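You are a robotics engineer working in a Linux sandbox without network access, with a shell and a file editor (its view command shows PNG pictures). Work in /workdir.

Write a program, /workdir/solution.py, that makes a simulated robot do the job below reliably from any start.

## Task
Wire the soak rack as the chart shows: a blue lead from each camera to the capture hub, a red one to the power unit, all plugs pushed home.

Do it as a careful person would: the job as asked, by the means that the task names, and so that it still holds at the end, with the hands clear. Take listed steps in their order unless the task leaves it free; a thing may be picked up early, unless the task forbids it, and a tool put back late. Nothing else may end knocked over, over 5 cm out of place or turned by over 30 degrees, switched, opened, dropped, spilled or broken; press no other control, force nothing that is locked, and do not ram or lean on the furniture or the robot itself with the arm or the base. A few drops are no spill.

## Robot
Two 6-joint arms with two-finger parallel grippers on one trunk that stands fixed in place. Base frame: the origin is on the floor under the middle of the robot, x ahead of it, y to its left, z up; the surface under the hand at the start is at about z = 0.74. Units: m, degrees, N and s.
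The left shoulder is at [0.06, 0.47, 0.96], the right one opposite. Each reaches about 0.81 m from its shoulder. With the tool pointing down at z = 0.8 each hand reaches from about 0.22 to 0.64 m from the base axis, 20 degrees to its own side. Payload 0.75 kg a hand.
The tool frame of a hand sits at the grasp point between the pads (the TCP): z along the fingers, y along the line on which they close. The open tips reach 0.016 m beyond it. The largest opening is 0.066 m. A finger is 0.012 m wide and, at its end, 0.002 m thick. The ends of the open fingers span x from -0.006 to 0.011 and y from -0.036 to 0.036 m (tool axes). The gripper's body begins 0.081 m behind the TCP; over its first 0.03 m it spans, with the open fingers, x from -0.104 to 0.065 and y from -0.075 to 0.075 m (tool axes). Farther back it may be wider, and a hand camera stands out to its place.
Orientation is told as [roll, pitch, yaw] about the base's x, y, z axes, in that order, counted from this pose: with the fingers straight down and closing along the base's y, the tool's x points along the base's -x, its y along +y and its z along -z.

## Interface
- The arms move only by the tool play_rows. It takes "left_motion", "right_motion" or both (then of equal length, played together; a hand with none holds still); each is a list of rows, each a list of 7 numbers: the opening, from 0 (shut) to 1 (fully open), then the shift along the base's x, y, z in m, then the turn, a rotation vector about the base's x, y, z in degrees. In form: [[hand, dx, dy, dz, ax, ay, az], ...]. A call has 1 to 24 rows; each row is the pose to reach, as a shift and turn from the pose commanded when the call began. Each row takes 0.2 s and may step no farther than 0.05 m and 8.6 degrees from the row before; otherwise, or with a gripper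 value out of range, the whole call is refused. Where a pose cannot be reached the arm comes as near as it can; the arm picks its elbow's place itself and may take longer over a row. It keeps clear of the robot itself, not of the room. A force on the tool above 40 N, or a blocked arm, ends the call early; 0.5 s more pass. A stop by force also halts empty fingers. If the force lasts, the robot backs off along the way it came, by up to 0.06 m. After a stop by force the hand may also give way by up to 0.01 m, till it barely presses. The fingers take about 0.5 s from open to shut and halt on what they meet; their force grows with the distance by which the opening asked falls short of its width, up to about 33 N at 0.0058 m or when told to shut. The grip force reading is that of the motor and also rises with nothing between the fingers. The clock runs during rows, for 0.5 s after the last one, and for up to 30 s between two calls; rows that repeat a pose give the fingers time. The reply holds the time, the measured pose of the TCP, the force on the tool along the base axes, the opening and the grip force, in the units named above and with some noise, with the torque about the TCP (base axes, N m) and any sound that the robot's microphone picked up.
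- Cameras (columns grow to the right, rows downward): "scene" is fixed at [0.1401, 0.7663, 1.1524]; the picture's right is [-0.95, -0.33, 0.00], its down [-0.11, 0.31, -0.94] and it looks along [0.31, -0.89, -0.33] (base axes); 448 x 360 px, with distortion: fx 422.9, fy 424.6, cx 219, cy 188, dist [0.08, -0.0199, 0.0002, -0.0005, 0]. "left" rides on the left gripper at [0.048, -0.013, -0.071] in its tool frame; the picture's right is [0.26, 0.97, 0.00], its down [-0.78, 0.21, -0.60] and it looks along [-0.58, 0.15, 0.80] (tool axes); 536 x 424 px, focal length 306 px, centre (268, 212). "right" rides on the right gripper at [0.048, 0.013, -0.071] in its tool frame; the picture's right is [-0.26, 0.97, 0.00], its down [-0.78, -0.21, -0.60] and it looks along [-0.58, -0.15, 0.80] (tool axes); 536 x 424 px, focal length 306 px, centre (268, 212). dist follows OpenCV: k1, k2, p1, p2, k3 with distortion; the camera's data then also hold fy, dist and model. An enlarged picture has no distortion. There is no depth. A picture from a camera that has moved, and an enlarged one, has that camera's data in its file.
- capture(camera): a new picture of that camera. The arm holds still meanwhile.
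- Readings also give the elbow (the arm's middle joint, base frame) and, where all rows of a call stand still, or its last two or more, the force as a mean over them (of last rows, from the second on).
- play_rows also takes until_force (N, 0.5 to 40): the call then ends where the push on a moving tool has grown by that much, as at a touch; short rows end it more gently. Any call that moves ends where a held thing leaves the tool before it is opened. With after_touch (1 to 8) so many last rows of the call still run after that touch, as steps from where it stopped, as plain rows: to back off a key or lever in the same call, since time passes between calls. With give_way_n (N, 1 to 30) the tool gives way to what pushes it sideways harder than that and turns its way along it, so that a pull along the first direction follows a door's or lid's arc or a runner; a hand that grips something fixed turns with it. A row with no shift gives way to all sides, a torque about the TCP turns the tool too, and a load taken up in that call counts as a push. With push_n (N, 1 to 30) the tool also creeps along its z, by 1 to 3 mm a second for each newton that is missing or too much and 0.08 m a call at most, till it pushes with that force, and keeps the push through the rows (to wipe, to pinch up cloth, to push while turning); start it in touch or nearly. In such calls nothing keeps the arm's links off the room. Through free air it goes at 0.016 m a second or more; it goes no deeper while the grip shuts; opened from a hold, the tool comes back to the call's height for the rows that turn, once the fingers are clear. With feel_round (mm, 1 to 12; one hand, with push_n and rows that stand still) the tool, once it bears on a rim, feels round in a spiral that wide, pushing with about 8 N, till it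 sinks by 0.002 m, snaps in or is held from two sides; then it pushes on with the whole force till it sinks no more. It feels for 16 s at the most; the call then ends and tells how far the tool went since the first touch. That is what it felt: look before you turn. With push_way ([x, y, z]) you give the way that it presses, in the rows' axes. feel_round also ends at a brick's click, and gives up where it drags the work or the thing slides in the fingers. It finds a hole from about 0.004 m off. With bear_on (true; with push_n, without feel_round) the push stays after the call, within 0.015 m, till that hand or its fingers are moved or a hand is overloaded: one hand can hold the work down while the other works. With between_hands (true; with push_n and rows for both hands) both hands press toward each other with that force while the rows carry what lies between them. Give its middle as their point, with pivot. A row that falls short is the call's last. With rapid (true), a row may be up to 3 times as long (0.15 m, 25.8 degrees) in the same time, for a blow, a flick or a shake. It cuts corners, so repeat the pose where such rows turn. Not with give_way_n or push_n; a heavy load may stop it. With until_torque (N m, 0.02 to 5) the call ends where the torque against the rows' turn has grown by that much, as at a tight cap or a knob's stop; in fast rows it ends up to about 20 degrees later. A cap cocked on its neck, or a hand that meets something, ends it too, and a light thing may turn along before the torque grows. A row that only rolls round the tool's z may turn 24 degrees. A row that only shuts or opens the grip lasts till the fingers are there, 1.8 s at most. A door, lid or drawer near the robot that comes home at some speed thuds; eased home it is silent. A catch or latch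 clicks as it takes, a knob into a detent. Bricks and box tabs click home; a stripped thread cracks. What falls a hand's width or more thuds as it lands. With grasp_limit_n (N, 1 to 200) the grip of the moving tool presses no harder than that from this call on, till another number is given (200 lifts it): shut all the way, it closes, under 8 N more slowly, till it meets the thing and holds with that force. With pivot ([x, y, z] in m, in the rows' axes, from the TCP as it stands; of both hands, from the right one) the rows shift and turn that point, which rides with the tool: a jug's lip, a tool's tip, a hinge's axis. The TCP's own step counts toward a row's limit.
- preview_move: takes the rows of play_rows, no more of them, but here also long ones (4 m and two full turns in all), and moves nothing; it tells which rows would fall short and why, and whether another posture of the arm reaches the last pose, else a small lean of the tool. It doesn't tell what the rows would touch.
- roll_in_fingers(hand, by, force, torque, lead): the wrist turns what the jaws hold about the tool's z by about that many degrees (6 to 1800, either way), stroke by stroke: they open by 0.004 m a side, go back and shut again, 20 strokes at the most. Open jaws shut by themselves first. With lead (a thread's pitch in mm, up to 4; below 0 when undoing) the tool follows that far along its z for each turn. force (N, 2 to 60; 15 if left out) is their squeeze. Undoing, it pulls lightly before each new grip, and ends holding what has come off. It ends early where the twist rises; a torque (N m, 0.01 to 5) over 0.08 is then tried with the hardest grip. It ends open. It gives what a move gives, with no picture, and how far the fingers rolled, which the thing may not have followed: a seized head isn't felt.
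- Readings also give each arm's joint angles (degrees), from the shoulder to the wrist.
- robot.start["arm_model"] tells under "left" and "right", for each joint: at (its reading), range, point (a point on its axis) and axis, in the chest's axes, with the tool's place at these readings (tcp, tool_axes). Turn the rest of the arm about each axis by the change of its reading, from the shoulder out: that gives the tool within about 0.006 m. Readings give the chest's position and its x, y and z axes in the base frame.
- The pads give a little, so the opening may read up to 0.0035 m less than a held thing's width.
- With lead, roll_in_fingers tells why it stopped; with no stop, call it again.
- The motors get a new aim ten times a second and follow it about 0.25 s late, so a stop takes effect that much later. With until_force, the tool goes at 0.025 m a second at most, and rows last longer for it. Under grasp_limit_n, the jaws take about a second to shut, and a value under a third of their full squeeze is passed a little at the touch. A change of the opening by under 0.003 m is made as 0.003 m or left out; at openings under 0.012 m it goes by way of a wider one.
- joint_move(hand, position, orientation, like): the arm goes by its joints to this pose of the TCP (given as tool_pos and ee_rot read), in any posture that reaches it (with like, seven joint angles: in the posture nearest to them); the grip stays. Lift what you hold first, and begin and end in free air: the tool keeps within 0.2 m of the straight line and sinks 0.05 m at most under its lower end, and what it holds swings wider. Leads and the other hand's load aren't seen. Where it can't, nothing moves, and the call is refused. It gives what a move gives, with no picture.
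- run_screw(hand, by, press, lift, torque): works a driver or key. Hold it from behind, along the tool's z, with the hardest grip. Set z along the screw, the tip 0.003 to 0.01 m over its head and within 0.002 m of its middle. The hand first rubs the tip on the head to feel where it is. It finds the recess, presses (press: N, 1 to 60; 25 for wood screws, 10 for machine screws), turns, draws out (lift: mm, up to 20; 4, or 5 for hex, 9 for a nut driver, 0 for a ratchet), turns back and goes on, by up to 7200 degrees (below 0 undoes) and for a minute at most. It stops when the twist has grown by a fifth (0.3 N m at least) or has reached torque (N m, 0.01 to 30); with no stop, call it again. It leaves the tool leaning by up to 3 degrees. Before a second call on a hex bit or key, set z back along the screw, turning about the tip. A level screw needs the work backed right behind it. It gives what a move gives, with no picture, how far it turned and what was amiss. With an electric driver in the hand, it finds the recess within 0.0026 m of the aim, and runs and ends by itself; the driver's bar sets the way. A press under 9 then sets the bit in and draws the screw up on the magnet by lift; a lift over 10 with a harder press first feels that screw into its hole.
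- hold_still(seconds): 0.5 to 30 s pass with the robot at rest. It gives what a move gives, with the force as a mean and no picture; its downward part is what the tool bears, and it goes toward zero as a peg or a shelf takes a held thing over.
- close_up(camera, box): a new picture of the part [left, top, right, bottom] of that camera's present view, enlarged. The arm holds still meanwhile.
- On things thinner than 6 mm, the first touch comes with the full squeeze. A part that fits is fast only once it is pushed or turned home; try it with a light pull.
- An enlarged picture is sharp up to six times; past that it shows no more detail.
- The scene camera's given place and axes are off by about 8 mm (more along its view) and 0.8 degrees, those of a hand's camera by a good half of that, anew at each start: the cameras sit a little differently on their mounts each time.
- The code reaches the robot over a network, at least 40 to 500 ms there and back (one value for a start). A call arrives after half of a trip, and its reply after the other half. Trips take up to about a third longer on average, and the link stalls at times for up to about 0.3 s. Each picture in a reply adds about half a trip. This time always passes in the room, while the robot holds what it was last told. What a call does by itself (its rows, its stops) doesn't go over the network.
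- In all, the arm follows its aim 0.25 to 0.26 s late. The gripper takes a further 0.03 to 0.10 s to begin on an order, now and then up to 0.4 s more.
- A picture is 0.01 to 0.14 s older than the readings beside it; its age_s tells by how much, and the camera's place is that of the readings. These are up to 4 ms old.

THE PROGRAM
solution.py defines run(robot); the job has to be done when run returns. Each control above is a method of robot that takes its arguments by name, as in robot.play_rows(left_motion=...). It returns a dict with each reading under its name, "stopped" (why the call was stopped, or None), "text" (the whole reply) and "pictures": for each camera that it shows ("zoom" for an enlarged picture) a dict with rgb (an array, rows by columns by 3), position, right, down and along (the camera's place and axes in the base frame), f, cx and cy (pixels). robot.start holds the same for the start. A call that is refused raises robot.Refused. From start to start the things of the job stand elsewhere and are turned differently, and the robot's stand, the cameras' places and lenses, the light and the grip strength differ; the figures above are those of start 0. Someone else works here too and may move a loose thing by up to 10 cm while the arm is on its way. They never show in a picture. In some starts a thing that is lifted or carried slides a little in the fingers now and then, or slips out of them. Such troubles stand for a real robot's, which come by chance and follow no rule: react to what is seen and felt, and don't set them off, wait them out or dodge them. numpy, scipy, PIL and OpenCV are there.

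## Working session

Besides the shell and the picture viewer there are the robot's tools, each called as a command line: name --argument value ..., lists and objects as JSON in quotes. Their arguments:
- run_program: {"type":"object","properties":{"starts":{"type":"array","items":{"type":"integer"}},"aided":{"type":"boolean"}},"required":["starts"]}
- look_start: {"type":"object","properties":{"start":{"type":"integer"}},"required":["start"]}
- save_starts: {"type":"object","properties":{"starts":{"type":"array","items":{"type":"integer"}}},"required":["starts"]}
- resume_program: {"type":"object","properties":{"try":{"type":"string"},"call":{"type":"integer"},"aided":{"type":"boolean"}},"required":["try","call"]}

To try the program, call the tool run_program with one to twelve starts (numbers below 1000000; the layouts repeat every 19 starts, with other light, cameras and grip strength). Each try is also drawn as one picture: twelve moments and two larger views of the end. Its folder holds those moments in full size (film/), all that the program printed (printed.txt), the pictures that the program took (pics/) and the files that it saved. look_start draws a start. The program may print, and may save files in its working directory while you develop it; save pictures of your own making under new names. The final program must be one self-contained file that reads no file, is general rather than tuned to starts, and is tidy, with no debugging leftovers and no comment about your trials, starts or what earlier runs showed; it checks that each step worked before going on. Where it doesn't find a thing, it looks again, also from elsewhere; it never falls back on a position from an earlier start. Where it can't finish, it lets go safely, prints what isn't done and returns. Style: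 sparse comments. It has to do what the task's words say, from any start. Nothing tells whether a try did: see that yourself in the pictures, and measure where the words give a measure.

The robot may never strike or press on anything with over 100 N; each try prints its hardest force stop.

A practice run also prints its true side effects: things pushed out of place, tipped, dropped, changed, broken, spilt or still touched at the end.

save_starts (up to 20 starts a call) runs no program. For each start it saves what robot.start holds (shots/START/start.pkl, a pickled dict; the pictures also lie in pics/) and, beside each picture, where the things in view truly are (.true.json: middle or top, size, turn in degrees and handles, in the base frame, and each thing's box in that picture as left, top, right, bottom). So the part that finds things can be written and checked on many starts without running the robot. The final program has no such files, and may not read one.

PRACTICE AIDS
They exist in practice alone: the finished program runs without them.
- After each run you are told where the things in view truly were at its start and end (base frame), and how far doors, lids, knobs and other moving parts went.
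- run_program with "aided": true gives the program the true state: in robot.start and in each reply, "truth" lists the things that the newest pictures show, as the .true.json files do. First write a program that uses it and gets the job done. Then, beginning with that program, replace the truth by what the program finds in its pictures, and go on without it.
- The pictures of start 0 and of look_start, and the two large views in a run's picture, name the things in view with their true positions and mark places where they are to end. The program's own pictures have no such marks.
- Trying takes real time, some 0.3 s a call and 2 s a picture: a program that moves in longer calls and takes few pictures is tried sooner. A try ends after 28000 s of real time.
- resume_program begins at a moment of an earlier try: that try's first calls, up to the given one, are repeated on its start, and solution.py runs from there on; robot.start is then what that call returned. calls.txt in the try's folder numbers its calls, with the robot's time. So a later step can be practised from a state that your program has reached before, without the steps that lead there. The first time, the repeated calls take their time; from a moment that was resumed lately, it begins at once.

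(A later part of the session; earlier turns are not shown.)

View /workdir/v/b.png

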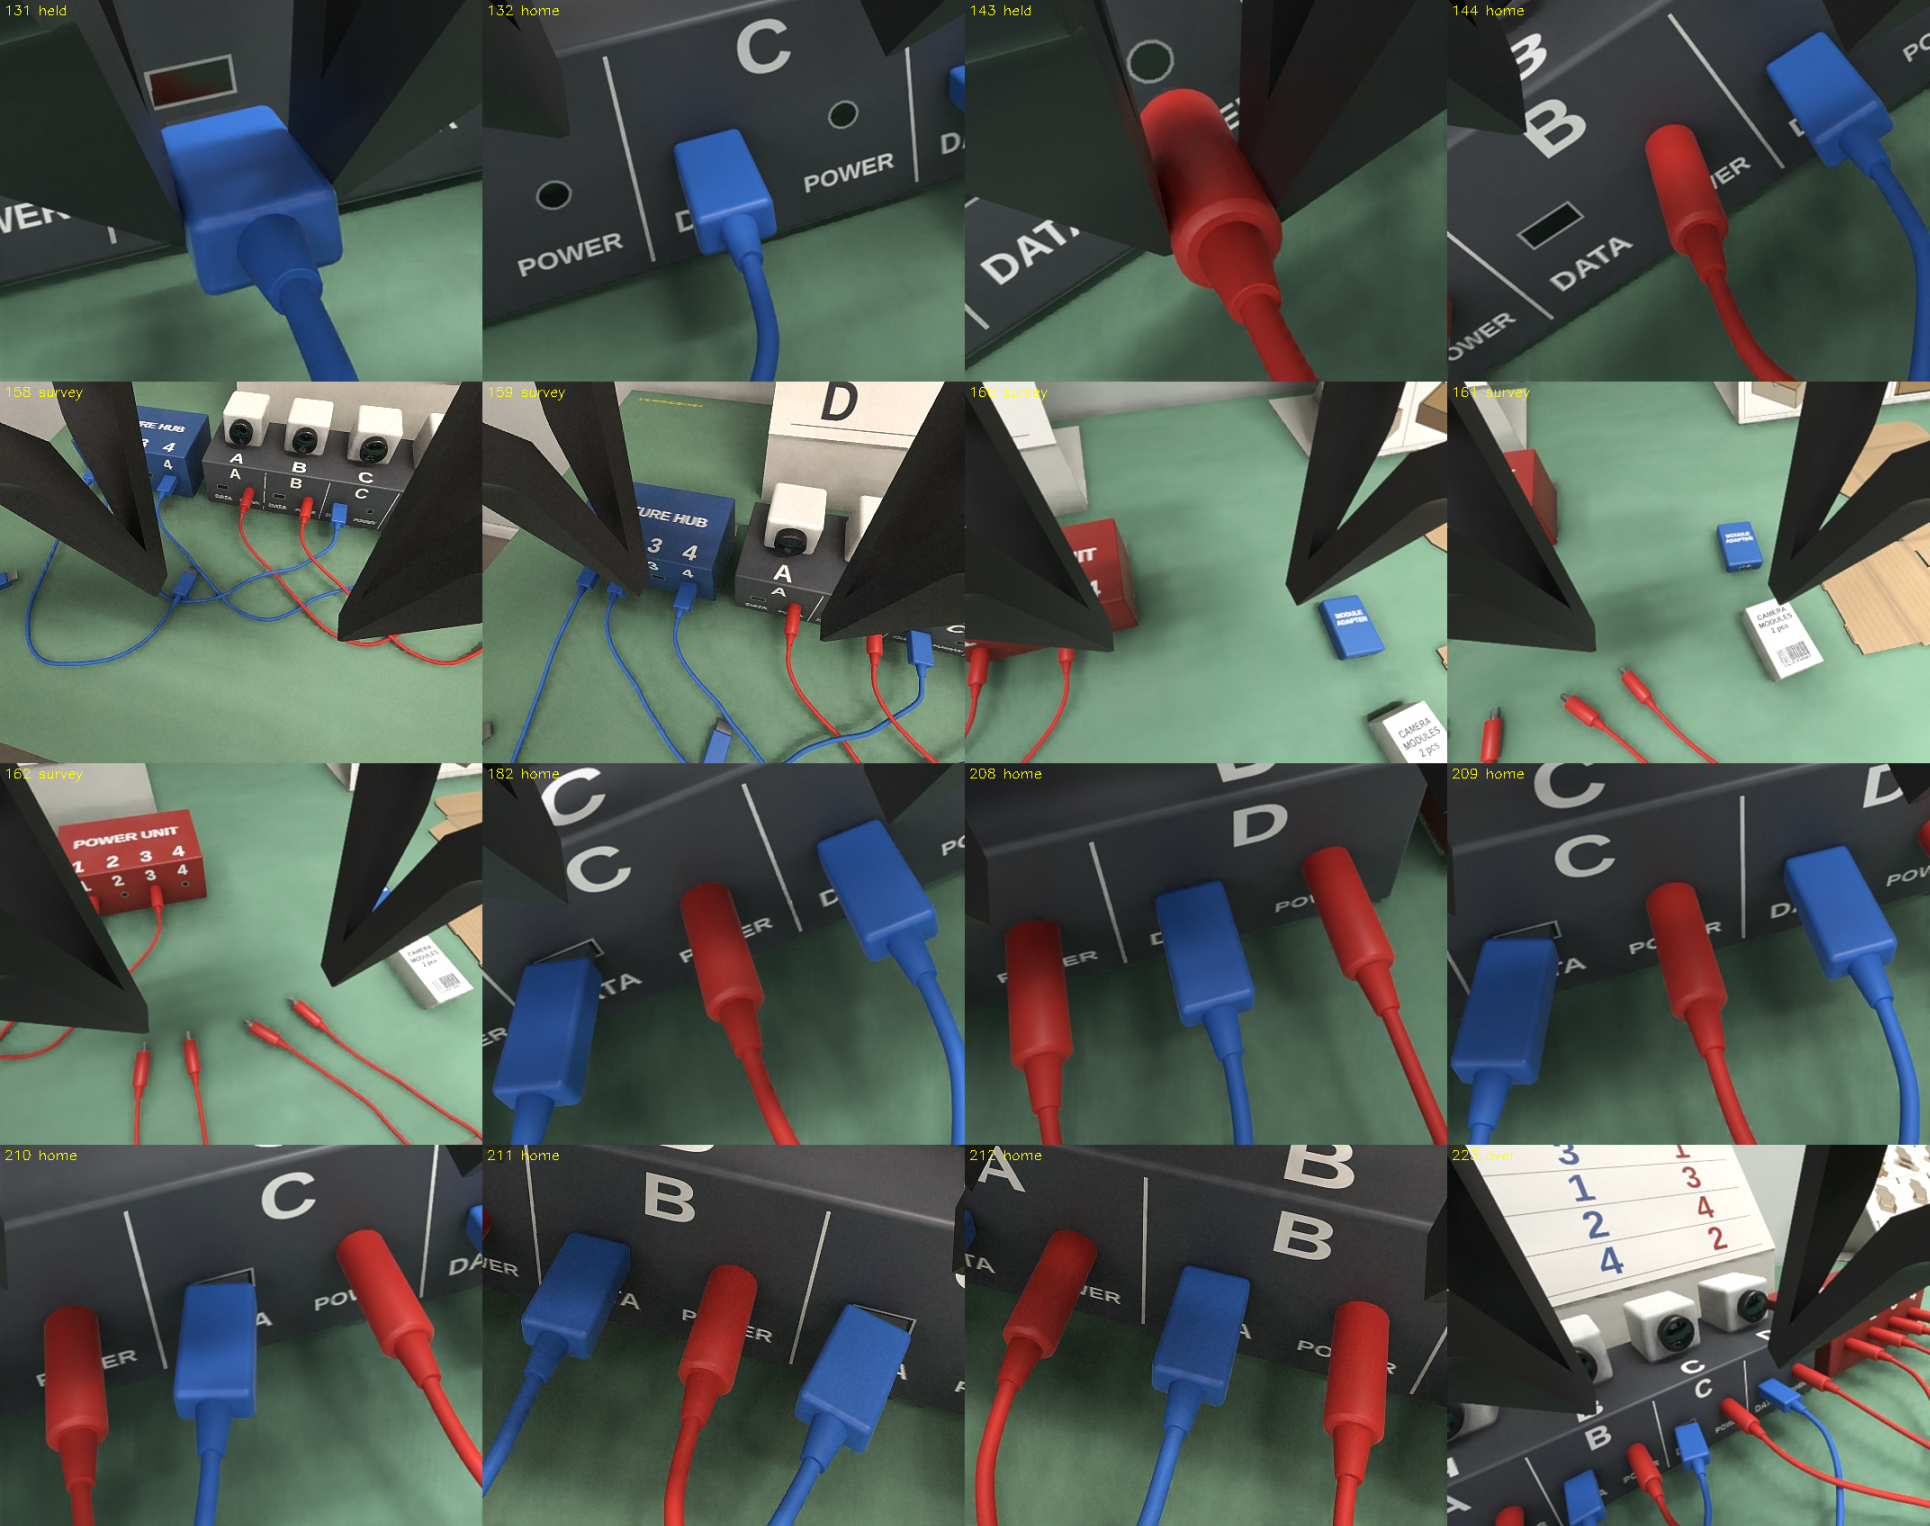

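```bash
cd /workdir; ls; cat clean.sh; wc -l src/*.py; diff -r src src_052
```

```text
clean.sh
dev
lay.py
mk.sh
mont.py
pics
runs
shots
solution.py
solution_039.py
solution_052.py
src
src_016
src_019
src_028
src_031
src_037
src_038
src_039
src_047
src_050
src_051
src_052
start0
v
#!/bin/sh
cd /workdir; cat src/p*.py | grep -v '#D$' > solution.py; python3 -c "import ast;ast.parse(open('solution.py').read())"
  126 src/p1_geometry.py
  187 src/p2_bench.py
  154 src/p3_model.py
  347 src/p4_plugs.py
  219 src/p5_arm.py
  351 src/p6_plan.py
  557 src/p7_job.py
 1941 total
diff -r src/p7_job.py src_052/p7_job.py
340,341c340
<         with contextlib.suppress(Failed):
<             arm.slacken()
---
>         arm.slacken()
343c342
<         return max(depth, tip()[0]) > METAL - (0.003 if arm.snapped else 0.0005)
---
>         return depth > METAL - (0.003 if arm.snapped else 0.0005)
```

```bash
cd /workdir; cat src/p7_job.py
```

```text
# The job

SEARCH_PLACES = ((0.38, 0.15, 0.93), (0.43, 0.20, 0.89), (0.40, 0.12, 0.89), (0.43, 0.28, 0.90),
                 (0.32, 0.22, 0.93), (0.42, 0.08, 0.93), (0.30, 0.10, 0.93))
CALIBRATION_POSES = (((-0.13, 0.12, 0.13), -15, -35, 0), ((-0.10, 0.15, 0.10), -20, 0, 20),
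                     ((-0.11, 0.20, 0.12), -10, -10, -25), ((-0.10, 0.22, 0.10), -5, 35, 0))
SURVEY_PLACES = ((-0.09, 0.36), (-0.20, 0.42), (-0.22, 0.30), (-0.22, 0.17), (-0.22, 0.04), (-0.09, 0.13))
CARRY_Z, HIGH_Z = 0.065, 0.14
TAUT = 0.28
# Aims at a socket, in mm outward and up: a pushing hand drifts toward the robot's middle.
AIMS = ((0.7, 0.3), (0.7, 0.3), (1.8, 0.3), (0.7, 1.5), (-0.5, 0.3), (0.7, -0.9), (2.0, 1.5), (-1.6, 0.3))
# Steps of a push in N, each with the share of the joints' friction that is added to it.
PUSHES = ((3, 1), (6.5, 1), (10, 0.7), (14, 0.4), (17, 0.2), (20, 0), (23, 0))


class Job:
    def __init__(self, robot):
        self.arms = [Arm(robot, side) for side in ("left", "right")]
        self.busy = self.arms[0]
        self.plugs = []
        self.undone = ["the wiring"]
        self.carried = None
        self.views = []
        self.mirages = []  # places where cables only look like a plug

    def park(self, arm):
        arm.grip = 1.0
        place = apply(arm.model.base(), [0.32, 0.42 * arm.sign, 0.98])
        arm.go(shifted(arm.T, z=max(0, 0.11 - arm.T[2, 3])), tool(place))

    def call_on(self, arm):
        if self.busy is not arm:
            self.park(self.busy)
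        self.busy = arm

    def nearest(self, T):
        return min(self.arms, key=lambda arm: arm.model.stretch(tool(middle(T))))

    # Looking

    def calibrate(self, arm):
        self.call_on(arm)
        for x, y, z in SEARCH_PLACES:
            arm.model = Model(arm.robot.start, arm.side)
            arm.go(tool([x, y * arm.sign, z]))
            if not arm.model.find_bench(arm.robot.capture(camera=arm.side)["pictures"][arm.side], arm.q):
                continue
            arm.look()
            for place, pitch, yaw, roll in CALIBRATION_POSES:
                goal = tool(np.multiply(place, [1, arm.sign, 1]), pitch, yaw * arm.sign, roll * arm.sign)
                if arm.model.sightings and arm.ease(goal) > 2:
                    arm.go(goal)
                    arm.look()
            if len(arm.model.sightings) >= 3:
                return
        raise Failed("the rack was not found")

    def read_wiring(self):
        """The hub's and the power unit's port for each camera."""
        columns = {}
        for (pitch, y), arm in itertools.product(((-32, 0.10), (-40, 0.16)), self.arms[::-1]):
            for yaw in (15, 3, 27):
                goal = tool([-0.13, y * arm.sign, 0.22], pitch, -yaw * arm.sign)
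                if arm.ease(goal) > 2:
                    self.call_on(arm)
                    arm.go(goal)
                    for column, reading in read_chart(arm.look()).items():
                        columns[column] = max(reading, columns.get(column, reading))
                if len(columns) == 3 and min(columns.values())[0] > 0.86:
                    log('chart', columns)  #D
                    return {colour: dict(zip(columns["camera"][1], map(int, columns[colour][1])))
                            for colour in SIZES}
        raise Failed("the chart could not be read")

    def overlook(self, arm, point, distance, yaw=0):
        """A picture of a point from as steeply above as the arm can manage."""
        pitches = (*range(6, -45, -6), 12, 18, 24)
        for turn, pitch in itertools.product((np.clip(yaw, -40, 40), -25 * arm.sign), pitches):
            goal = tool(point, pitch, turn) @ pose(None, [0, 0, -distance])
            if arm.ease(goal) > 5:
                with self.trying("way to a view"):
                    self.call_on(arm)
                    arm.grip = 1.0
                    arm.go(shifted(arm.T, z=max(0, min(0.09, goal[2, 3]) - arm.T[2, 3])), goal)
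                    self.views = self.views[-30:] + [arm.look()]
                    return self.views[-1]
                break
        return None

    def survey(self, aside=0.0):
        views = []
        for arm in sorted(self.arms, key=lambda arm: arm is not self.busy):
            for x, y in SURVEY_PLACES:
                views.append(self.overlook(arm, [x + aside / 2, (y + aside) * arm.sign, 0], 0.19))
                if views[-1]: keep('survey', views[-1])  #D
        return [view for view in views if view]

    def finds(self, views, colour):
        hulls = [plug.hull() for plug in self.plugs if plug.in_socket]
        return distinct([(T, share) for view in views for T, share in find_plugs(view, colour, hulls)
                         if share > 0.88 or all(norm(middle(T) - place) > 0.015 for place in self.mirages)])

    def find_leads(self):
        views = []
        for aside in (0.0, 0.04, -0.04, 0.02, -0.02):
            views += self.survey(aside)
            found = {colour: self.finds(views, colour) for colour in SIZES}
            log('found', {c: np.array([f[1] for f in found[c]]) for c in found})  #D
            if any(len(finds) > 8 and finds[8][1] > 0.85 for finds in found.values()):
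                views = []  # a plug has been moved between two pictures
            elif all(len(finds) >= 8 and finds[7][1] > 0.7 for finds in found.values()):
                break
        if min(map(len, found.values())) < 8:
            raise Failed("not all the plugs were found")
        return {colour: pair_up([Plug(colour, T) for T, _ in finds[:8]])
                for colour, finds in found.items()}

    def track(self, views, reach=0.02):
        """Follows the loose plugs as far as reach in the views; returns the poses found for them."""
        found = {}
        for colour in SIZES:
            loose = [plug for plug in self.plugs if plug.colour == colour and not plug.in_socket]
            finds = self.finds(views, colour)
            if not loose or not finds:
                continue
            ways = np.array([[norm(middle(T) - middle(plug.T)) for T, _ in finds] for plug in loose])
            allowed = ways < np.where(ways.min(0) < 0.008, 0.008, reach)
            costs = np.sqrt(ways + 0.002) + [0.6 * (1 - share) for _, share in finds]
            if len({frozenset((loose[i], loose[i].mate)) for i, j in zip(*linear_sum_assignment(np.where(allowed, costs, 0.9))) if allowed[i, j] and ways[i, j] > 0.02}) > 1: log('  AMBIG', colour, 'pic', len(OUT))  #D
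            for i, j in zip(*linear_sum_assignment(np.where(allowed, costs, 0.9))):
                if allowed[i, j]:
                    found[loose[i]], share = finds[j]
                    if ways[i, j] > 0.015: log('  moved', loose[i].name, fmt(loose[i].T), fmt(finds[j][0]), round(finds[j][1], 2))  #D
                    if share > 0.85 or ways[i, j] > 0.015:
                        loose[i].T = found[loose[i]]
        return found

    def look_closely(self, arm, plug):
        """Finds a loose plug near where it was; returns a close view of it, if it is there."""
        lookers = sorted(self.arms, key=lambda other: other is not arm)
        yaw = np.clip(heading(plug.T), -40, 40) * (1, -1, 0)[plug.misses % 3]
        if not any(self.overlook(looker, middle(plug.T), 0.10, yaw) for looker in lookers):
            return None
        keep('over', self.views[-1])  #D
        seen = self.track(self.views[-1:]).get(plug)
        close = self.busy.zoom(middle(plug.T), 2.5)
        guesses = [plug.T] if seen is None or seen is plug.T else [seen, plug.T]
        T, share = max((refit(close, plug.colour, T) for T in (*guesses, turned_round(guesses[0]))),
                       key=lambda fit: fit[1])
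        others = [other for other in self.plugs if other is not plug]
        leaning, fit = seek_leaning(close, plug.colour, others) if share < 0.7 else (T, share)
        if share < 0.7: log('  leaning', fmt(leaning), round(fit, 2), round(share, 2))  #D
        fit *= norm(middle(leaning) - middle(plug.T)) < 0.03
        if fit > 0.75:
            T, share = leaning, fit
        keep('close', close, colour=plug.colour, T=T); log('  close', fmt(T), round(share, 2), seen is not None)  #D
        taken = any(norm(middle(other.T) - middle(T)) < min(0.009, norm(middle(plug.T) - middle(T)))
                    for other in others)
        if share > (0.7 if seen is None and not plug.in_socket else 0.55) and not taken:
            plug.T, plug.misses = T, 0
            return close
        plug.misses += 1
        if share < 0.45 and fit < 0.55 or plug.misses % 3 == 0:
            self.mirages.append(middle(plug.T))
        if plug.in_socket:
            plug.T = lying(plug.colour, -0.035, plug.T[1, 3], 0)
        return None

    def inspect(self, arm, plug):
        """Finds a loose plug afresh, wherever it has got to; returns a close view of it."""
        close = self.look_closely(arm, plug)
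        for aside in (0.0, 0.04):
            views = [] if close else self.survey(aside)
            for _ in range(4):
                if not close and plug in self.track(views, 0.4):
                    close = self.look_closely(arm, plug)
        if not close:
            self.mirages = []
            raise Failed("it was not found")
        return close

    def is_home(self, arm, plug):
        """Looks whether a plug sits straight and right home in its socket."""
        view = arm.zoom(middle(plug.socket), 2.5)
        guesses = [plug.socket @ pose(euler(0, 0, yaw), [-out, 0, 0]) for out, yaw in
                   ((0, 0), (0.001, 6), (0.001, -6), (0.002, 12), (0.002, -12), (0.004, 0), (0.008, 0))]
        T, share = best_fit(view, plug.colour, guesses, [0.004, 0.001, 0.0003, 0.03, 0.01, 0.05], view.fingers)
        keep('home', view, colour=plug.colour, T=T); log('  home', fmt(inverse(plug.socket) @ T), round(share, 2))  #D
        if share > 0.45:
            plug.T = T
        gap, askew = (0.001, 4) if plug.presses else (0.0003, 2.5)
        return share > 0.45 and T[0, 3] > -gap and abs(heading(T)) < askew

    # Handling

    def check_grip(self, arm, plug, by_neck=False):
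        width = SIZES[plug.colour][0]
        least, most = (0.001, 0.0087) if by_neck else (width - 0.0028, width + 0.0002)
        if not least <= arm.reading("opening") <= most:
            raise Failed(f"the fingers closed to {1000 * arm.reading('opening'):.0f} mm")

    def grasp(self, plug, hold, along, opening, room):
        """Closes the fingers on a plug; returns the tool's pose there and the plug's pose in it."""
        arm = hold.arm
        log('  grip', round(along * 1e3), round(opening * 1e3), round(room * 1e3, 1))  #D
        self.call_on(arm)
        grasp = hold.pose(plug.T, along)
        arm.grip = opening / FULL_OPENING
        height = max((0.08, 0.06, 0.04), key=lambda z: arm.ease(shifted(grasp, z=z)) > 0)
        arm.go(shifted(grasp, z=height), shifted(grasp, z=0.028))
        arm.look()
        view = arm.zoom(middle(plug.T))
        T, share = refit(view, plug.colour, plug.T)
        keep('hover', view, colour=plug.colour, T=T); log('  hover', fmt(inverse(plug.T) @ T), round(share, 2))  #D
        if share < 0.5 and (in_sight(view, plug) or not hold.by_neck):
            raise Failed("it is no longer where it was")
        T = plug.T = plug.T if share < 0.5 else T
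        if abs(plug.roll) > ON_EDGE + 10 and not hold.by_neck:
            raise Failed("it stands on its edge")
        grasp = hold.pose(T, along)
        if room < 0 and not hold.by_neck:  # a fingertip has to stay above a cable
            grasp = shifted(grasp, z=np.clip(0.006 - apply(grasp, FINGERTIP)[2], 0, 0.0025))
        arm.go(shifted(grasp, z=0.014), pace=0.008)
        arm.settle(shifted(grasp, z=0.014), 0.0015, 2)
        arm.go(grasp, pace=0.005)
        arm.settle(grasp, 0.001, 2)
        log('  at', mm(twist(grasp, arm.T)), hold.roll(T))  #D
        if arm.T[2, 3] > grasp[2, 3] + 0.0035:
            raise Failed("the fingers came down on something")
        held = hold.held(plug)
        held[:3, 3] = (inverse(arm.T) @ T)[:3, 3] * [1, 0, 1]
        self.carried = plug, held
        arm.set_opening(0)
        arm.slacken()
        log('  closed', arm.reading('opening'))  #D
        self.check_grip(arm, plug, hold.by_neck)
        return grasp, held

    def pick(self, plug, hold, close):
        """Takes a plug and draws it back from under any cable; returns its pose in the hand."""
        arm = hold.arm
        along, opening, room = choose_grip(close, plug, hold.by_neck)
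        plug.fumbles += 1
        grasp, held = self.grasp(plug, hold, along, opening, room)
        clear = shifted(grasp, z=0 if plug.in_socket else 0.007)
        for draw in (0.03, 0.015, 0) if room < 0.008 or plug.T[0, 3] > -0.05 else (0,):
            back = moved(clear, -draw * plug.T[:3, 0] * [1, 1, 0])
            path = [clear, back, shifted(back, z=0.021)]
            if min(map(arm.ease, path[1:])) > 0:
                break
        arm.go(*path, pace=0.012)
        if room < 0.003 and not hold.by_neck and any(other.seated for other in self.plugs):
            held = self.measure(arm, plug, held, 0.65)  # a finished cable may be caught with it
        plug.fumbles = 0
        if hold.by_neck: keep('neck', arm.look(), colour=plug.colour, T=arm.T @ held)  #D
        return held

    def carry(self, arm, plug, held, goal, height):
        """Crosses to a pose as high up as is asked and as the cable allows, to keep it off the others."""
        path = []
        for T in between(arm.T, goal, np.linspace(0, 1, 5)):
            rear = apply(T @ held, [-BODY, 0, 0])
            level = height
            if plug.mate.seated:
                chord = norm((rear - apply(plug.mate.socket, [-BODY, 0, 0]))[:2])
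                level = min(height, max(CARRY_Z, SOCKET_Z + np.sqrt(max(0, TAUT ** 2 - chord ** 2))))
            rises = np.linspace(max(0, level - rear[2]), 0, 5)
            path.append(shifted(T, z=next((z for z in rises if arm.ease(shifted(T, z=z)) > 0), 0)))
        arm.go(*path, goal, pace=0.02)

    def measure(self, arm, plug, held, enough=0.55):
        """Finds how a plug sits in the fingers."""
        self.check_grip(arm, plug)
        hand = arm.look().tool
        view = arm.zoom(middle(hand @ held))
        guesses = [varied(hand @ held, x, z, 0, pitch) for x, z, pitch in
                   itertools.product((0, -0.005, 0.005), (0, -0.003, 0.003), (0, 12, -12, 24, -24))]
        T, share = best_fit(view, plug.colour, guesses, [0.003, 0.001, 0.003, 0.02, 0.15, 0.015],
                            view.fingers[:1])
        keep('held', view, colour=plug.colour, T=T); log('  held', fmt(inverse(hand @ held) @ T), round(share, 2), 'labels', arm.view.labels, 'play', np.degrees(arm.model.play), 'tip in plug', apply(inverse(T) @ hand, FINGERTIP) * 1e3)  #D
        if share < enough:
            raise Failed("it could not be made out in the fingers")
        self.carried = plug, inverse(hand) @ T
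        return self.carried[1]

    def line_up(self, arm, plug, held):
        """Brings a plug in front of its socket; returns its pose in the hand and the tool's seat."""
        seat = best_seat(arm, plug, held)[1]
        for _ in range(4):
            arm.go(shifted(seat, x=-METAL - 0.022), pace=0.012)
            arm.lean([1, 0, 0])
            arm.go(shifted(seat, x=-METAL - 0.016), pace=0.004, steady=True)
            held = self.measure(arm, plug, held)
            ease, seat = best_seat(arm, plug, held)
            if ease < 1 or apply(seat, FINGERTIP)[0] > -0.007:
                raise Failed("it sits badly in the fingers")
            error = twist(seat, arm.T)
            log('  lined', mm(error), round(ease))  #D
            if norm(error[1:3]) < 0.004 and norm(error[3:]) < 0.06:
                break
        return held, seat

    def insert(self, arm, plug, held):
        above = shifted(best_seat(arm, plug, held)[1], z=CARRY_Z - SOCKET_Z)
        self.carry(arm, plug, held, shifted(above, x=-0.05), HIGH_Z if plug.mate.seated else 0.085)
        arm.go(shifted(above, x=-0.036), pace=0.02)
        for outward, up in AIMS:
            self.check_grip(arm, plug)
            held, seat = self.line_up(arm, plug, held)
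            mouth = shifted(seat, -METAL, arm.sign * outward / 1000, up / 1000)
            for depth in (-0.011, -0.007, -0.004, -0.0015, 0.001, 0.003):
                arm.go(shifted(mouth, x=depth), pace=0.003, steady=True)
                log('    step', (apply(arm.T @ held, [METAL, 0, 0]) - apply(mouth @ held, [METAL, 0, 0])) * 1e3, arm.reading('ft_force'))  #D
            if self.push_home(arm, held, mouth):
                return
        raise Failed("it did not go into its socket")

    def push_home(self, arm, held, mouth, pushes=PUSHES):
        def tip():
            return apply(arm.T @ held, [METAL, 0, 0]) - apply(mouth @ held, [METAL, 0, 0])

        def push(force, lean):
            """The harder the push, the less is spent on friction, which counts toward the force limit."""
            goal = moved(mouth, tip() + [0.0025, 0, 0])
            arm.way = way * lean
            arm.press(goal, force, apply(goal @ held, [METAL, 0, 0]))
            log('    push', force, tip() * 1e3, mm(twist(goal, arm.T))[3:], arm.reading('ft_force'), arm.snapped)  #D
            return norm(arm.reading("ft_force"))

        arm.snapped, way = False, arm.way
        with contextlib.suppress(Failed):  # at the robot's force limit the plug is home or on the rim
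            for force, lean in pushes:
                felt = push(force, lean)
                if arm.snapped or felt > 36 or force >= 10 and tip()[0] < 0.004 or tip()[0] > METAL + 0.004:
                    break
            if arm.snapped and felt < 26:  # the catch takes a little before the end
                push(10, 0.4)
        depth = tip()[0]
        arm.trim = np.zeros(6)
        with contextlib.suppress(Failed):
            arm.slacken()
        log('    slack', tip() * 1e3)  #D
        return max(depth, tip()[0]) > METAL - (0.003 if arm.snapped else 0.0005)

    def press_in(self, plug, hold, close):
        """Pushes a plug right home that a tug on its cable has left askew."""
        _, held = self.grasp(plug, hold, *choose_grip(close, plug, False))
        hold.arm.lean([1, 0, 0])
        caught = plug.T[0, 3] > -0.0015
        self.push_home(hold.arm, held, shifted(plug.socket @ inverse(held), x=-METAL),
                       PUSHES[:4] if caught else PUSHES)

    def let_go(self, arm, plug):
        arm.set_opening(max(arm.reading("opening"), SIZES[plug.colour][0]) + 0.008)
        self.carried = None
        start = arm.T
        way = max(-start[:3, 2], np.array([0, 0, 1]), key=lambda way: arm.ease(moved(start, 0.06 * way)) > 0)
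        arm.go(moved(start, 0.025 * way), pace=0.008)
        arm.grip = 0.7
        arm.go(moved(start, 0.06 * way), pace=0.015)

    def put_down(self, arm, plug, held, T, height=CARRY_Z):
        goal = resting_pose(arm, plug, held, T)
        if goal is None:
            raise Failed("it cannot be laid there")
        self.carry(arm, plug, held, shifted(goal, z=0.015), height)
        arm.go(goal, pace=0.005)
        arm.settle(goal, 0.0015, 2)
        plug.T = T
        self.let_go(arm, plug)

    def advance(self, plug):
        """Plugs a plug in, or else lays it where it can be taken better."""
        hold = plan_direct(self.arms, plug, plug.T)
        close = self.inspect(hold.arm if hold else self.nearest(plug.T), plug)
        cramped = not plug.in_socket and needs_neck(close, plug)
        hold = not cramped and plan_direct(self.arms, plug, plug.T)
        log('  plan', hold and (hold.arm.side, hold.pitch))  #D
        if hold and (plug.in_socket or not hold.fouls(plug.T, self.plugs)):
            plug.presses += plug.in_socket
            if plug.in_socket and plug.presses % 2:
                self.press_in(plug, hold, close)
            else:
                self.insert(hold.arm, plug, self.pick(plug, hold, close))
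            self.let_go(hold.arm, plug)
            plug.T = plug.socket
            hold.arm.look()
            plug.seated = self.is_home(hold.arm, plug)
            if not plug.seated:
                raise Failed("it is not right home")
            return
        hold, T = plan_relay(self.arms, plug, self.plugs, clutter_map(self.views, plug), cramped)
        self.overlook(hold.arm, middle(T), 0.15)
        hold, T = plan_relay(self.arms, plug, self.plugs, clutter_map(self.views, plug), cramped)
        log('  relay', hold.arm.side, *hold[1:], fmt(T))  #D
        self.put_down(hold.arm, plug, self.pick(plug, hold, close), T, HIGH_Z if plug.mate.seated else CARRY_Z)

    def shift(self, plug, T):
        """Moves a loose plug to another pose on the table."""
        arms = sorted(self.arms, key=lambda arm: arm is not self.busy)
        hold = plan_shift(arms, plug, T)
        close = self.inspect(hold.arm if hold else self.nearest(plug.T), plug)
        if norm(middle(plug.T) - middle(T)) > 0.012 or abs(heading(plug.T)) > 20:
            hold = plan_shift(arms, plug, T, needs_neck(close, plug))
            if not hold:
                raise Failed("it lies out of reach")
            log('  hold', hold.arm.side, *hold[1:])  #D
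            self.put_down(hold.arm, plug, self.pick(plug, hold, close), T, 0.035)

    def uncover(self, plug):
        """Takes any loose cable off a plug's own cable, which would lift it and drag its plug along."""
        near = [other for other in self.plugs if other not in (plug, plug.mate, *plug.cleared)
                and not other.in_socket and norm(middle(other.T) - middle(plug.T)) < 0.1]
        behind = apply(plug.T, [-0.1, 0, 0]) * [1, 1, 0]
        if plug.in_socket or not near or not self.overlook(self.nearest(plug.T), behind, 0.12):
            if near and not plug.in_socket: log('  unseen behind')  #D
            return
        self.track(self.views[-1:])
        view = self.busy.zoom(apply(plug.T, [-0.09, 0, 0]), 2)
        keep('wide', self.views[-1]); keep('behind', view, me=self.plugs.index(plug), plugs=[(q.colour, q.T) for q in self.plugs])  #D
        for other in near:
            if lies_on(view, other, plug):
                plug.cleared.append(other)
                log('== uncover', other.name, fmt(other.T), fmt(place_across(other, plug, self.plugs)), 't', self.busy.reply['time'], 'pic', len(OUT))  #D
                with self.trying(other.name):
                    self.shift(other, place_across(other, plug, self.plugs))
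                if self.overlook(self.nearest(plug.T), behind, 0.12): keep('wide2', self.views[-1])  #D

    def tidy(self, leads):
        """Draws the loose leads back side by side, so that no finished cable will lie on a plug."""
        done = []
        while True:
            lead, moves = plan_tidying(leads, done)
            if not lead:
                self.track(self.survey(), 0.4)
                lead, moves = plan_tidying(leads, done)
            if not lead:
                return
            done.append(lead)
            for plug, T in moves:
                log('== tidy', plug.name, fmt(plug.T), fmt(T), 't', self.busy.reply['time'], 'pic', len(OUT))  #D
                with self.trying(plug.name):
                    self.shift(plug, T)
            view = self.overlook(self.busy, [ROW_X + 0.02, lane_of(lead), 0], 0.15)
            if view: keep('after', view)  #D
            self.track([view] if view else [])

    def lay_aside(self, arm, plug, held):
        """Lays a held plug on a free place."""
        x, _, z = middle(arm.T @ held)
        back = shifted(arm.T, x=min(0, -0.075 - x))
        arm.go(back, shifted(back, z=max(0, CARRY_Z - z)), pace=0.012)
        plug.T = arm.T @ held
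        places = free_places(self.arms, plug, clutter_map(self.views + [arm.look()], plug))
        below = lying(plug.colour, *middle(plug.T)[:2], heading(plug.T))
        for T in itertools.chain(itertools.islice(places, 40), [below]):
            if resting_pose(arm, plug, held, T) is not None:
                return self.put_down(arm, plug, held, T)
        arm.go(grounded(plug, held, arm.T), pace=0.008)
        plug.T = below
        self.let_go(arm, plug)

    def recover(self):
        """Lays down whatever is held and lifts the hand clear."""
        arm = self.busy
        for _ in range(3):
            try:
                if self.carried:
                    plug, held = self.carried
                    T = arm.T @ held
                    if T[2, 3] > 0.014 and arm.reading("opening") > 0.002:
                        self.lay_aside(arm, plug, held)
                    else:
                        plug.T = lying(plug.colour, *middle(T)[:2], heading(T))
                        self.let_go(arm, plug)
                x, _, z = arm.T[:3, 3]
                arm.go(shifted(arm.T, x=np.clip(-0.1 - x, -0.005, 0.02), z=max(0, 0.09 - z)), pace=0.015)
                return
            except Exception as trouble:
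                print("While letting go:", trouble)
        self.carried = None
        with contextlib.suppress(Failed, arm.robot.Refused):
            arm.set_opening(0.03)
        if arm.T[2, 3] > CARRY_Z:
            arm.anchor(arm.rest)

    @contextlib.contextmanager
    def trying(self, task):
        """Whatever goes wrong within, the hand ends empty and clear, and the job goes on."""
        try:
            yield
        except Exception as trouble:
            print(f"Trouble with the {task}: {trouble}")
            log('  FAILED', repr(trouble), '' if isinstance(trouble, Failed) else traceback.format_exc())  #D
            self.recover()

    def wire(self):
        """Works through the plugs in their order; one that pops out comes first again."""
        tries = dict.fromkeys(self.plugs, 6)
        while plug := next((plug for plug in tries if tries[plug] and not plug.seated), None):
            tries[plug] -= 1
            log('==', plug.name, fmt(plug.T), 't', self.busy.reply['time'], 'pic', len(OUT))  #D
            with self.trying(plug.name):
                self.uncover(plug)
                self.advance(plug)
            if any(arm.popped for arm in self.arms):
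                self.review()

    def review(self):
        """Looks at every plug that has been pushed home."""
        for arm in self.arms:
            arm.popped = False
        for plug in sorted(self.plugs, key=lambda plug: plug.socket[1, 3] * self.busy.sign, reverse=True):
            arm = self.nearest(plug.socket)
            if plug.seated and self.overlook(arm, middle(plug.socket), 0.08):
                plug.seated = self.is_home(arm, plug)

    def any_loose(self):
        views = self.survey()
        return any(share > 0.85 for colour in SIZES for _, share in self.finds(views, colour))

    def do(self):
        for arm in self.arms:
            self.park(arm)
        for arm in self.arms:
            self.calibrate(arm)
        wiring = self.read_wiring()
        leads = self.find_leads()
        both = leads["blue"] + leads["red"]
        self.plugs = [plug for lead in both for plug in lead]
        keep('mark', self.views[-1])  #D
        self.tidy(both)
        keep('mark', self.views[-1])  #D
        for colour in SIZES:
            assign(leads[colour], colour, wiring[colour])
        self.plugs = work_order(both, self.busy.model.base()[1, 3])
        for p in self.plugs: log(p.name, fmt(p.T), round(p.socket[1, 3], 3))  #D
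        for _ in range(3):
            self.wire()
            self.review()
            self.undone = [plug.name for plug in self.plugs if not plug.seated]
            if not self.undone and self.any_loose():
                self.undone = ["a plug that still lies on the table"]
            if not self.undone:
                break


def run(robot):
    job = Job(robot)
    with job.trying("job"):
        job.do()
    if job.undone: job.survey()  #D
    dump()  #D
    for arm in job.arms:
        with contextlib.suppress(Failed, robot.Refused):
            job.park(arm)
    print("Not done: " + ", ".join(job.undone) if job.undone else "All the plugs are home.")
```

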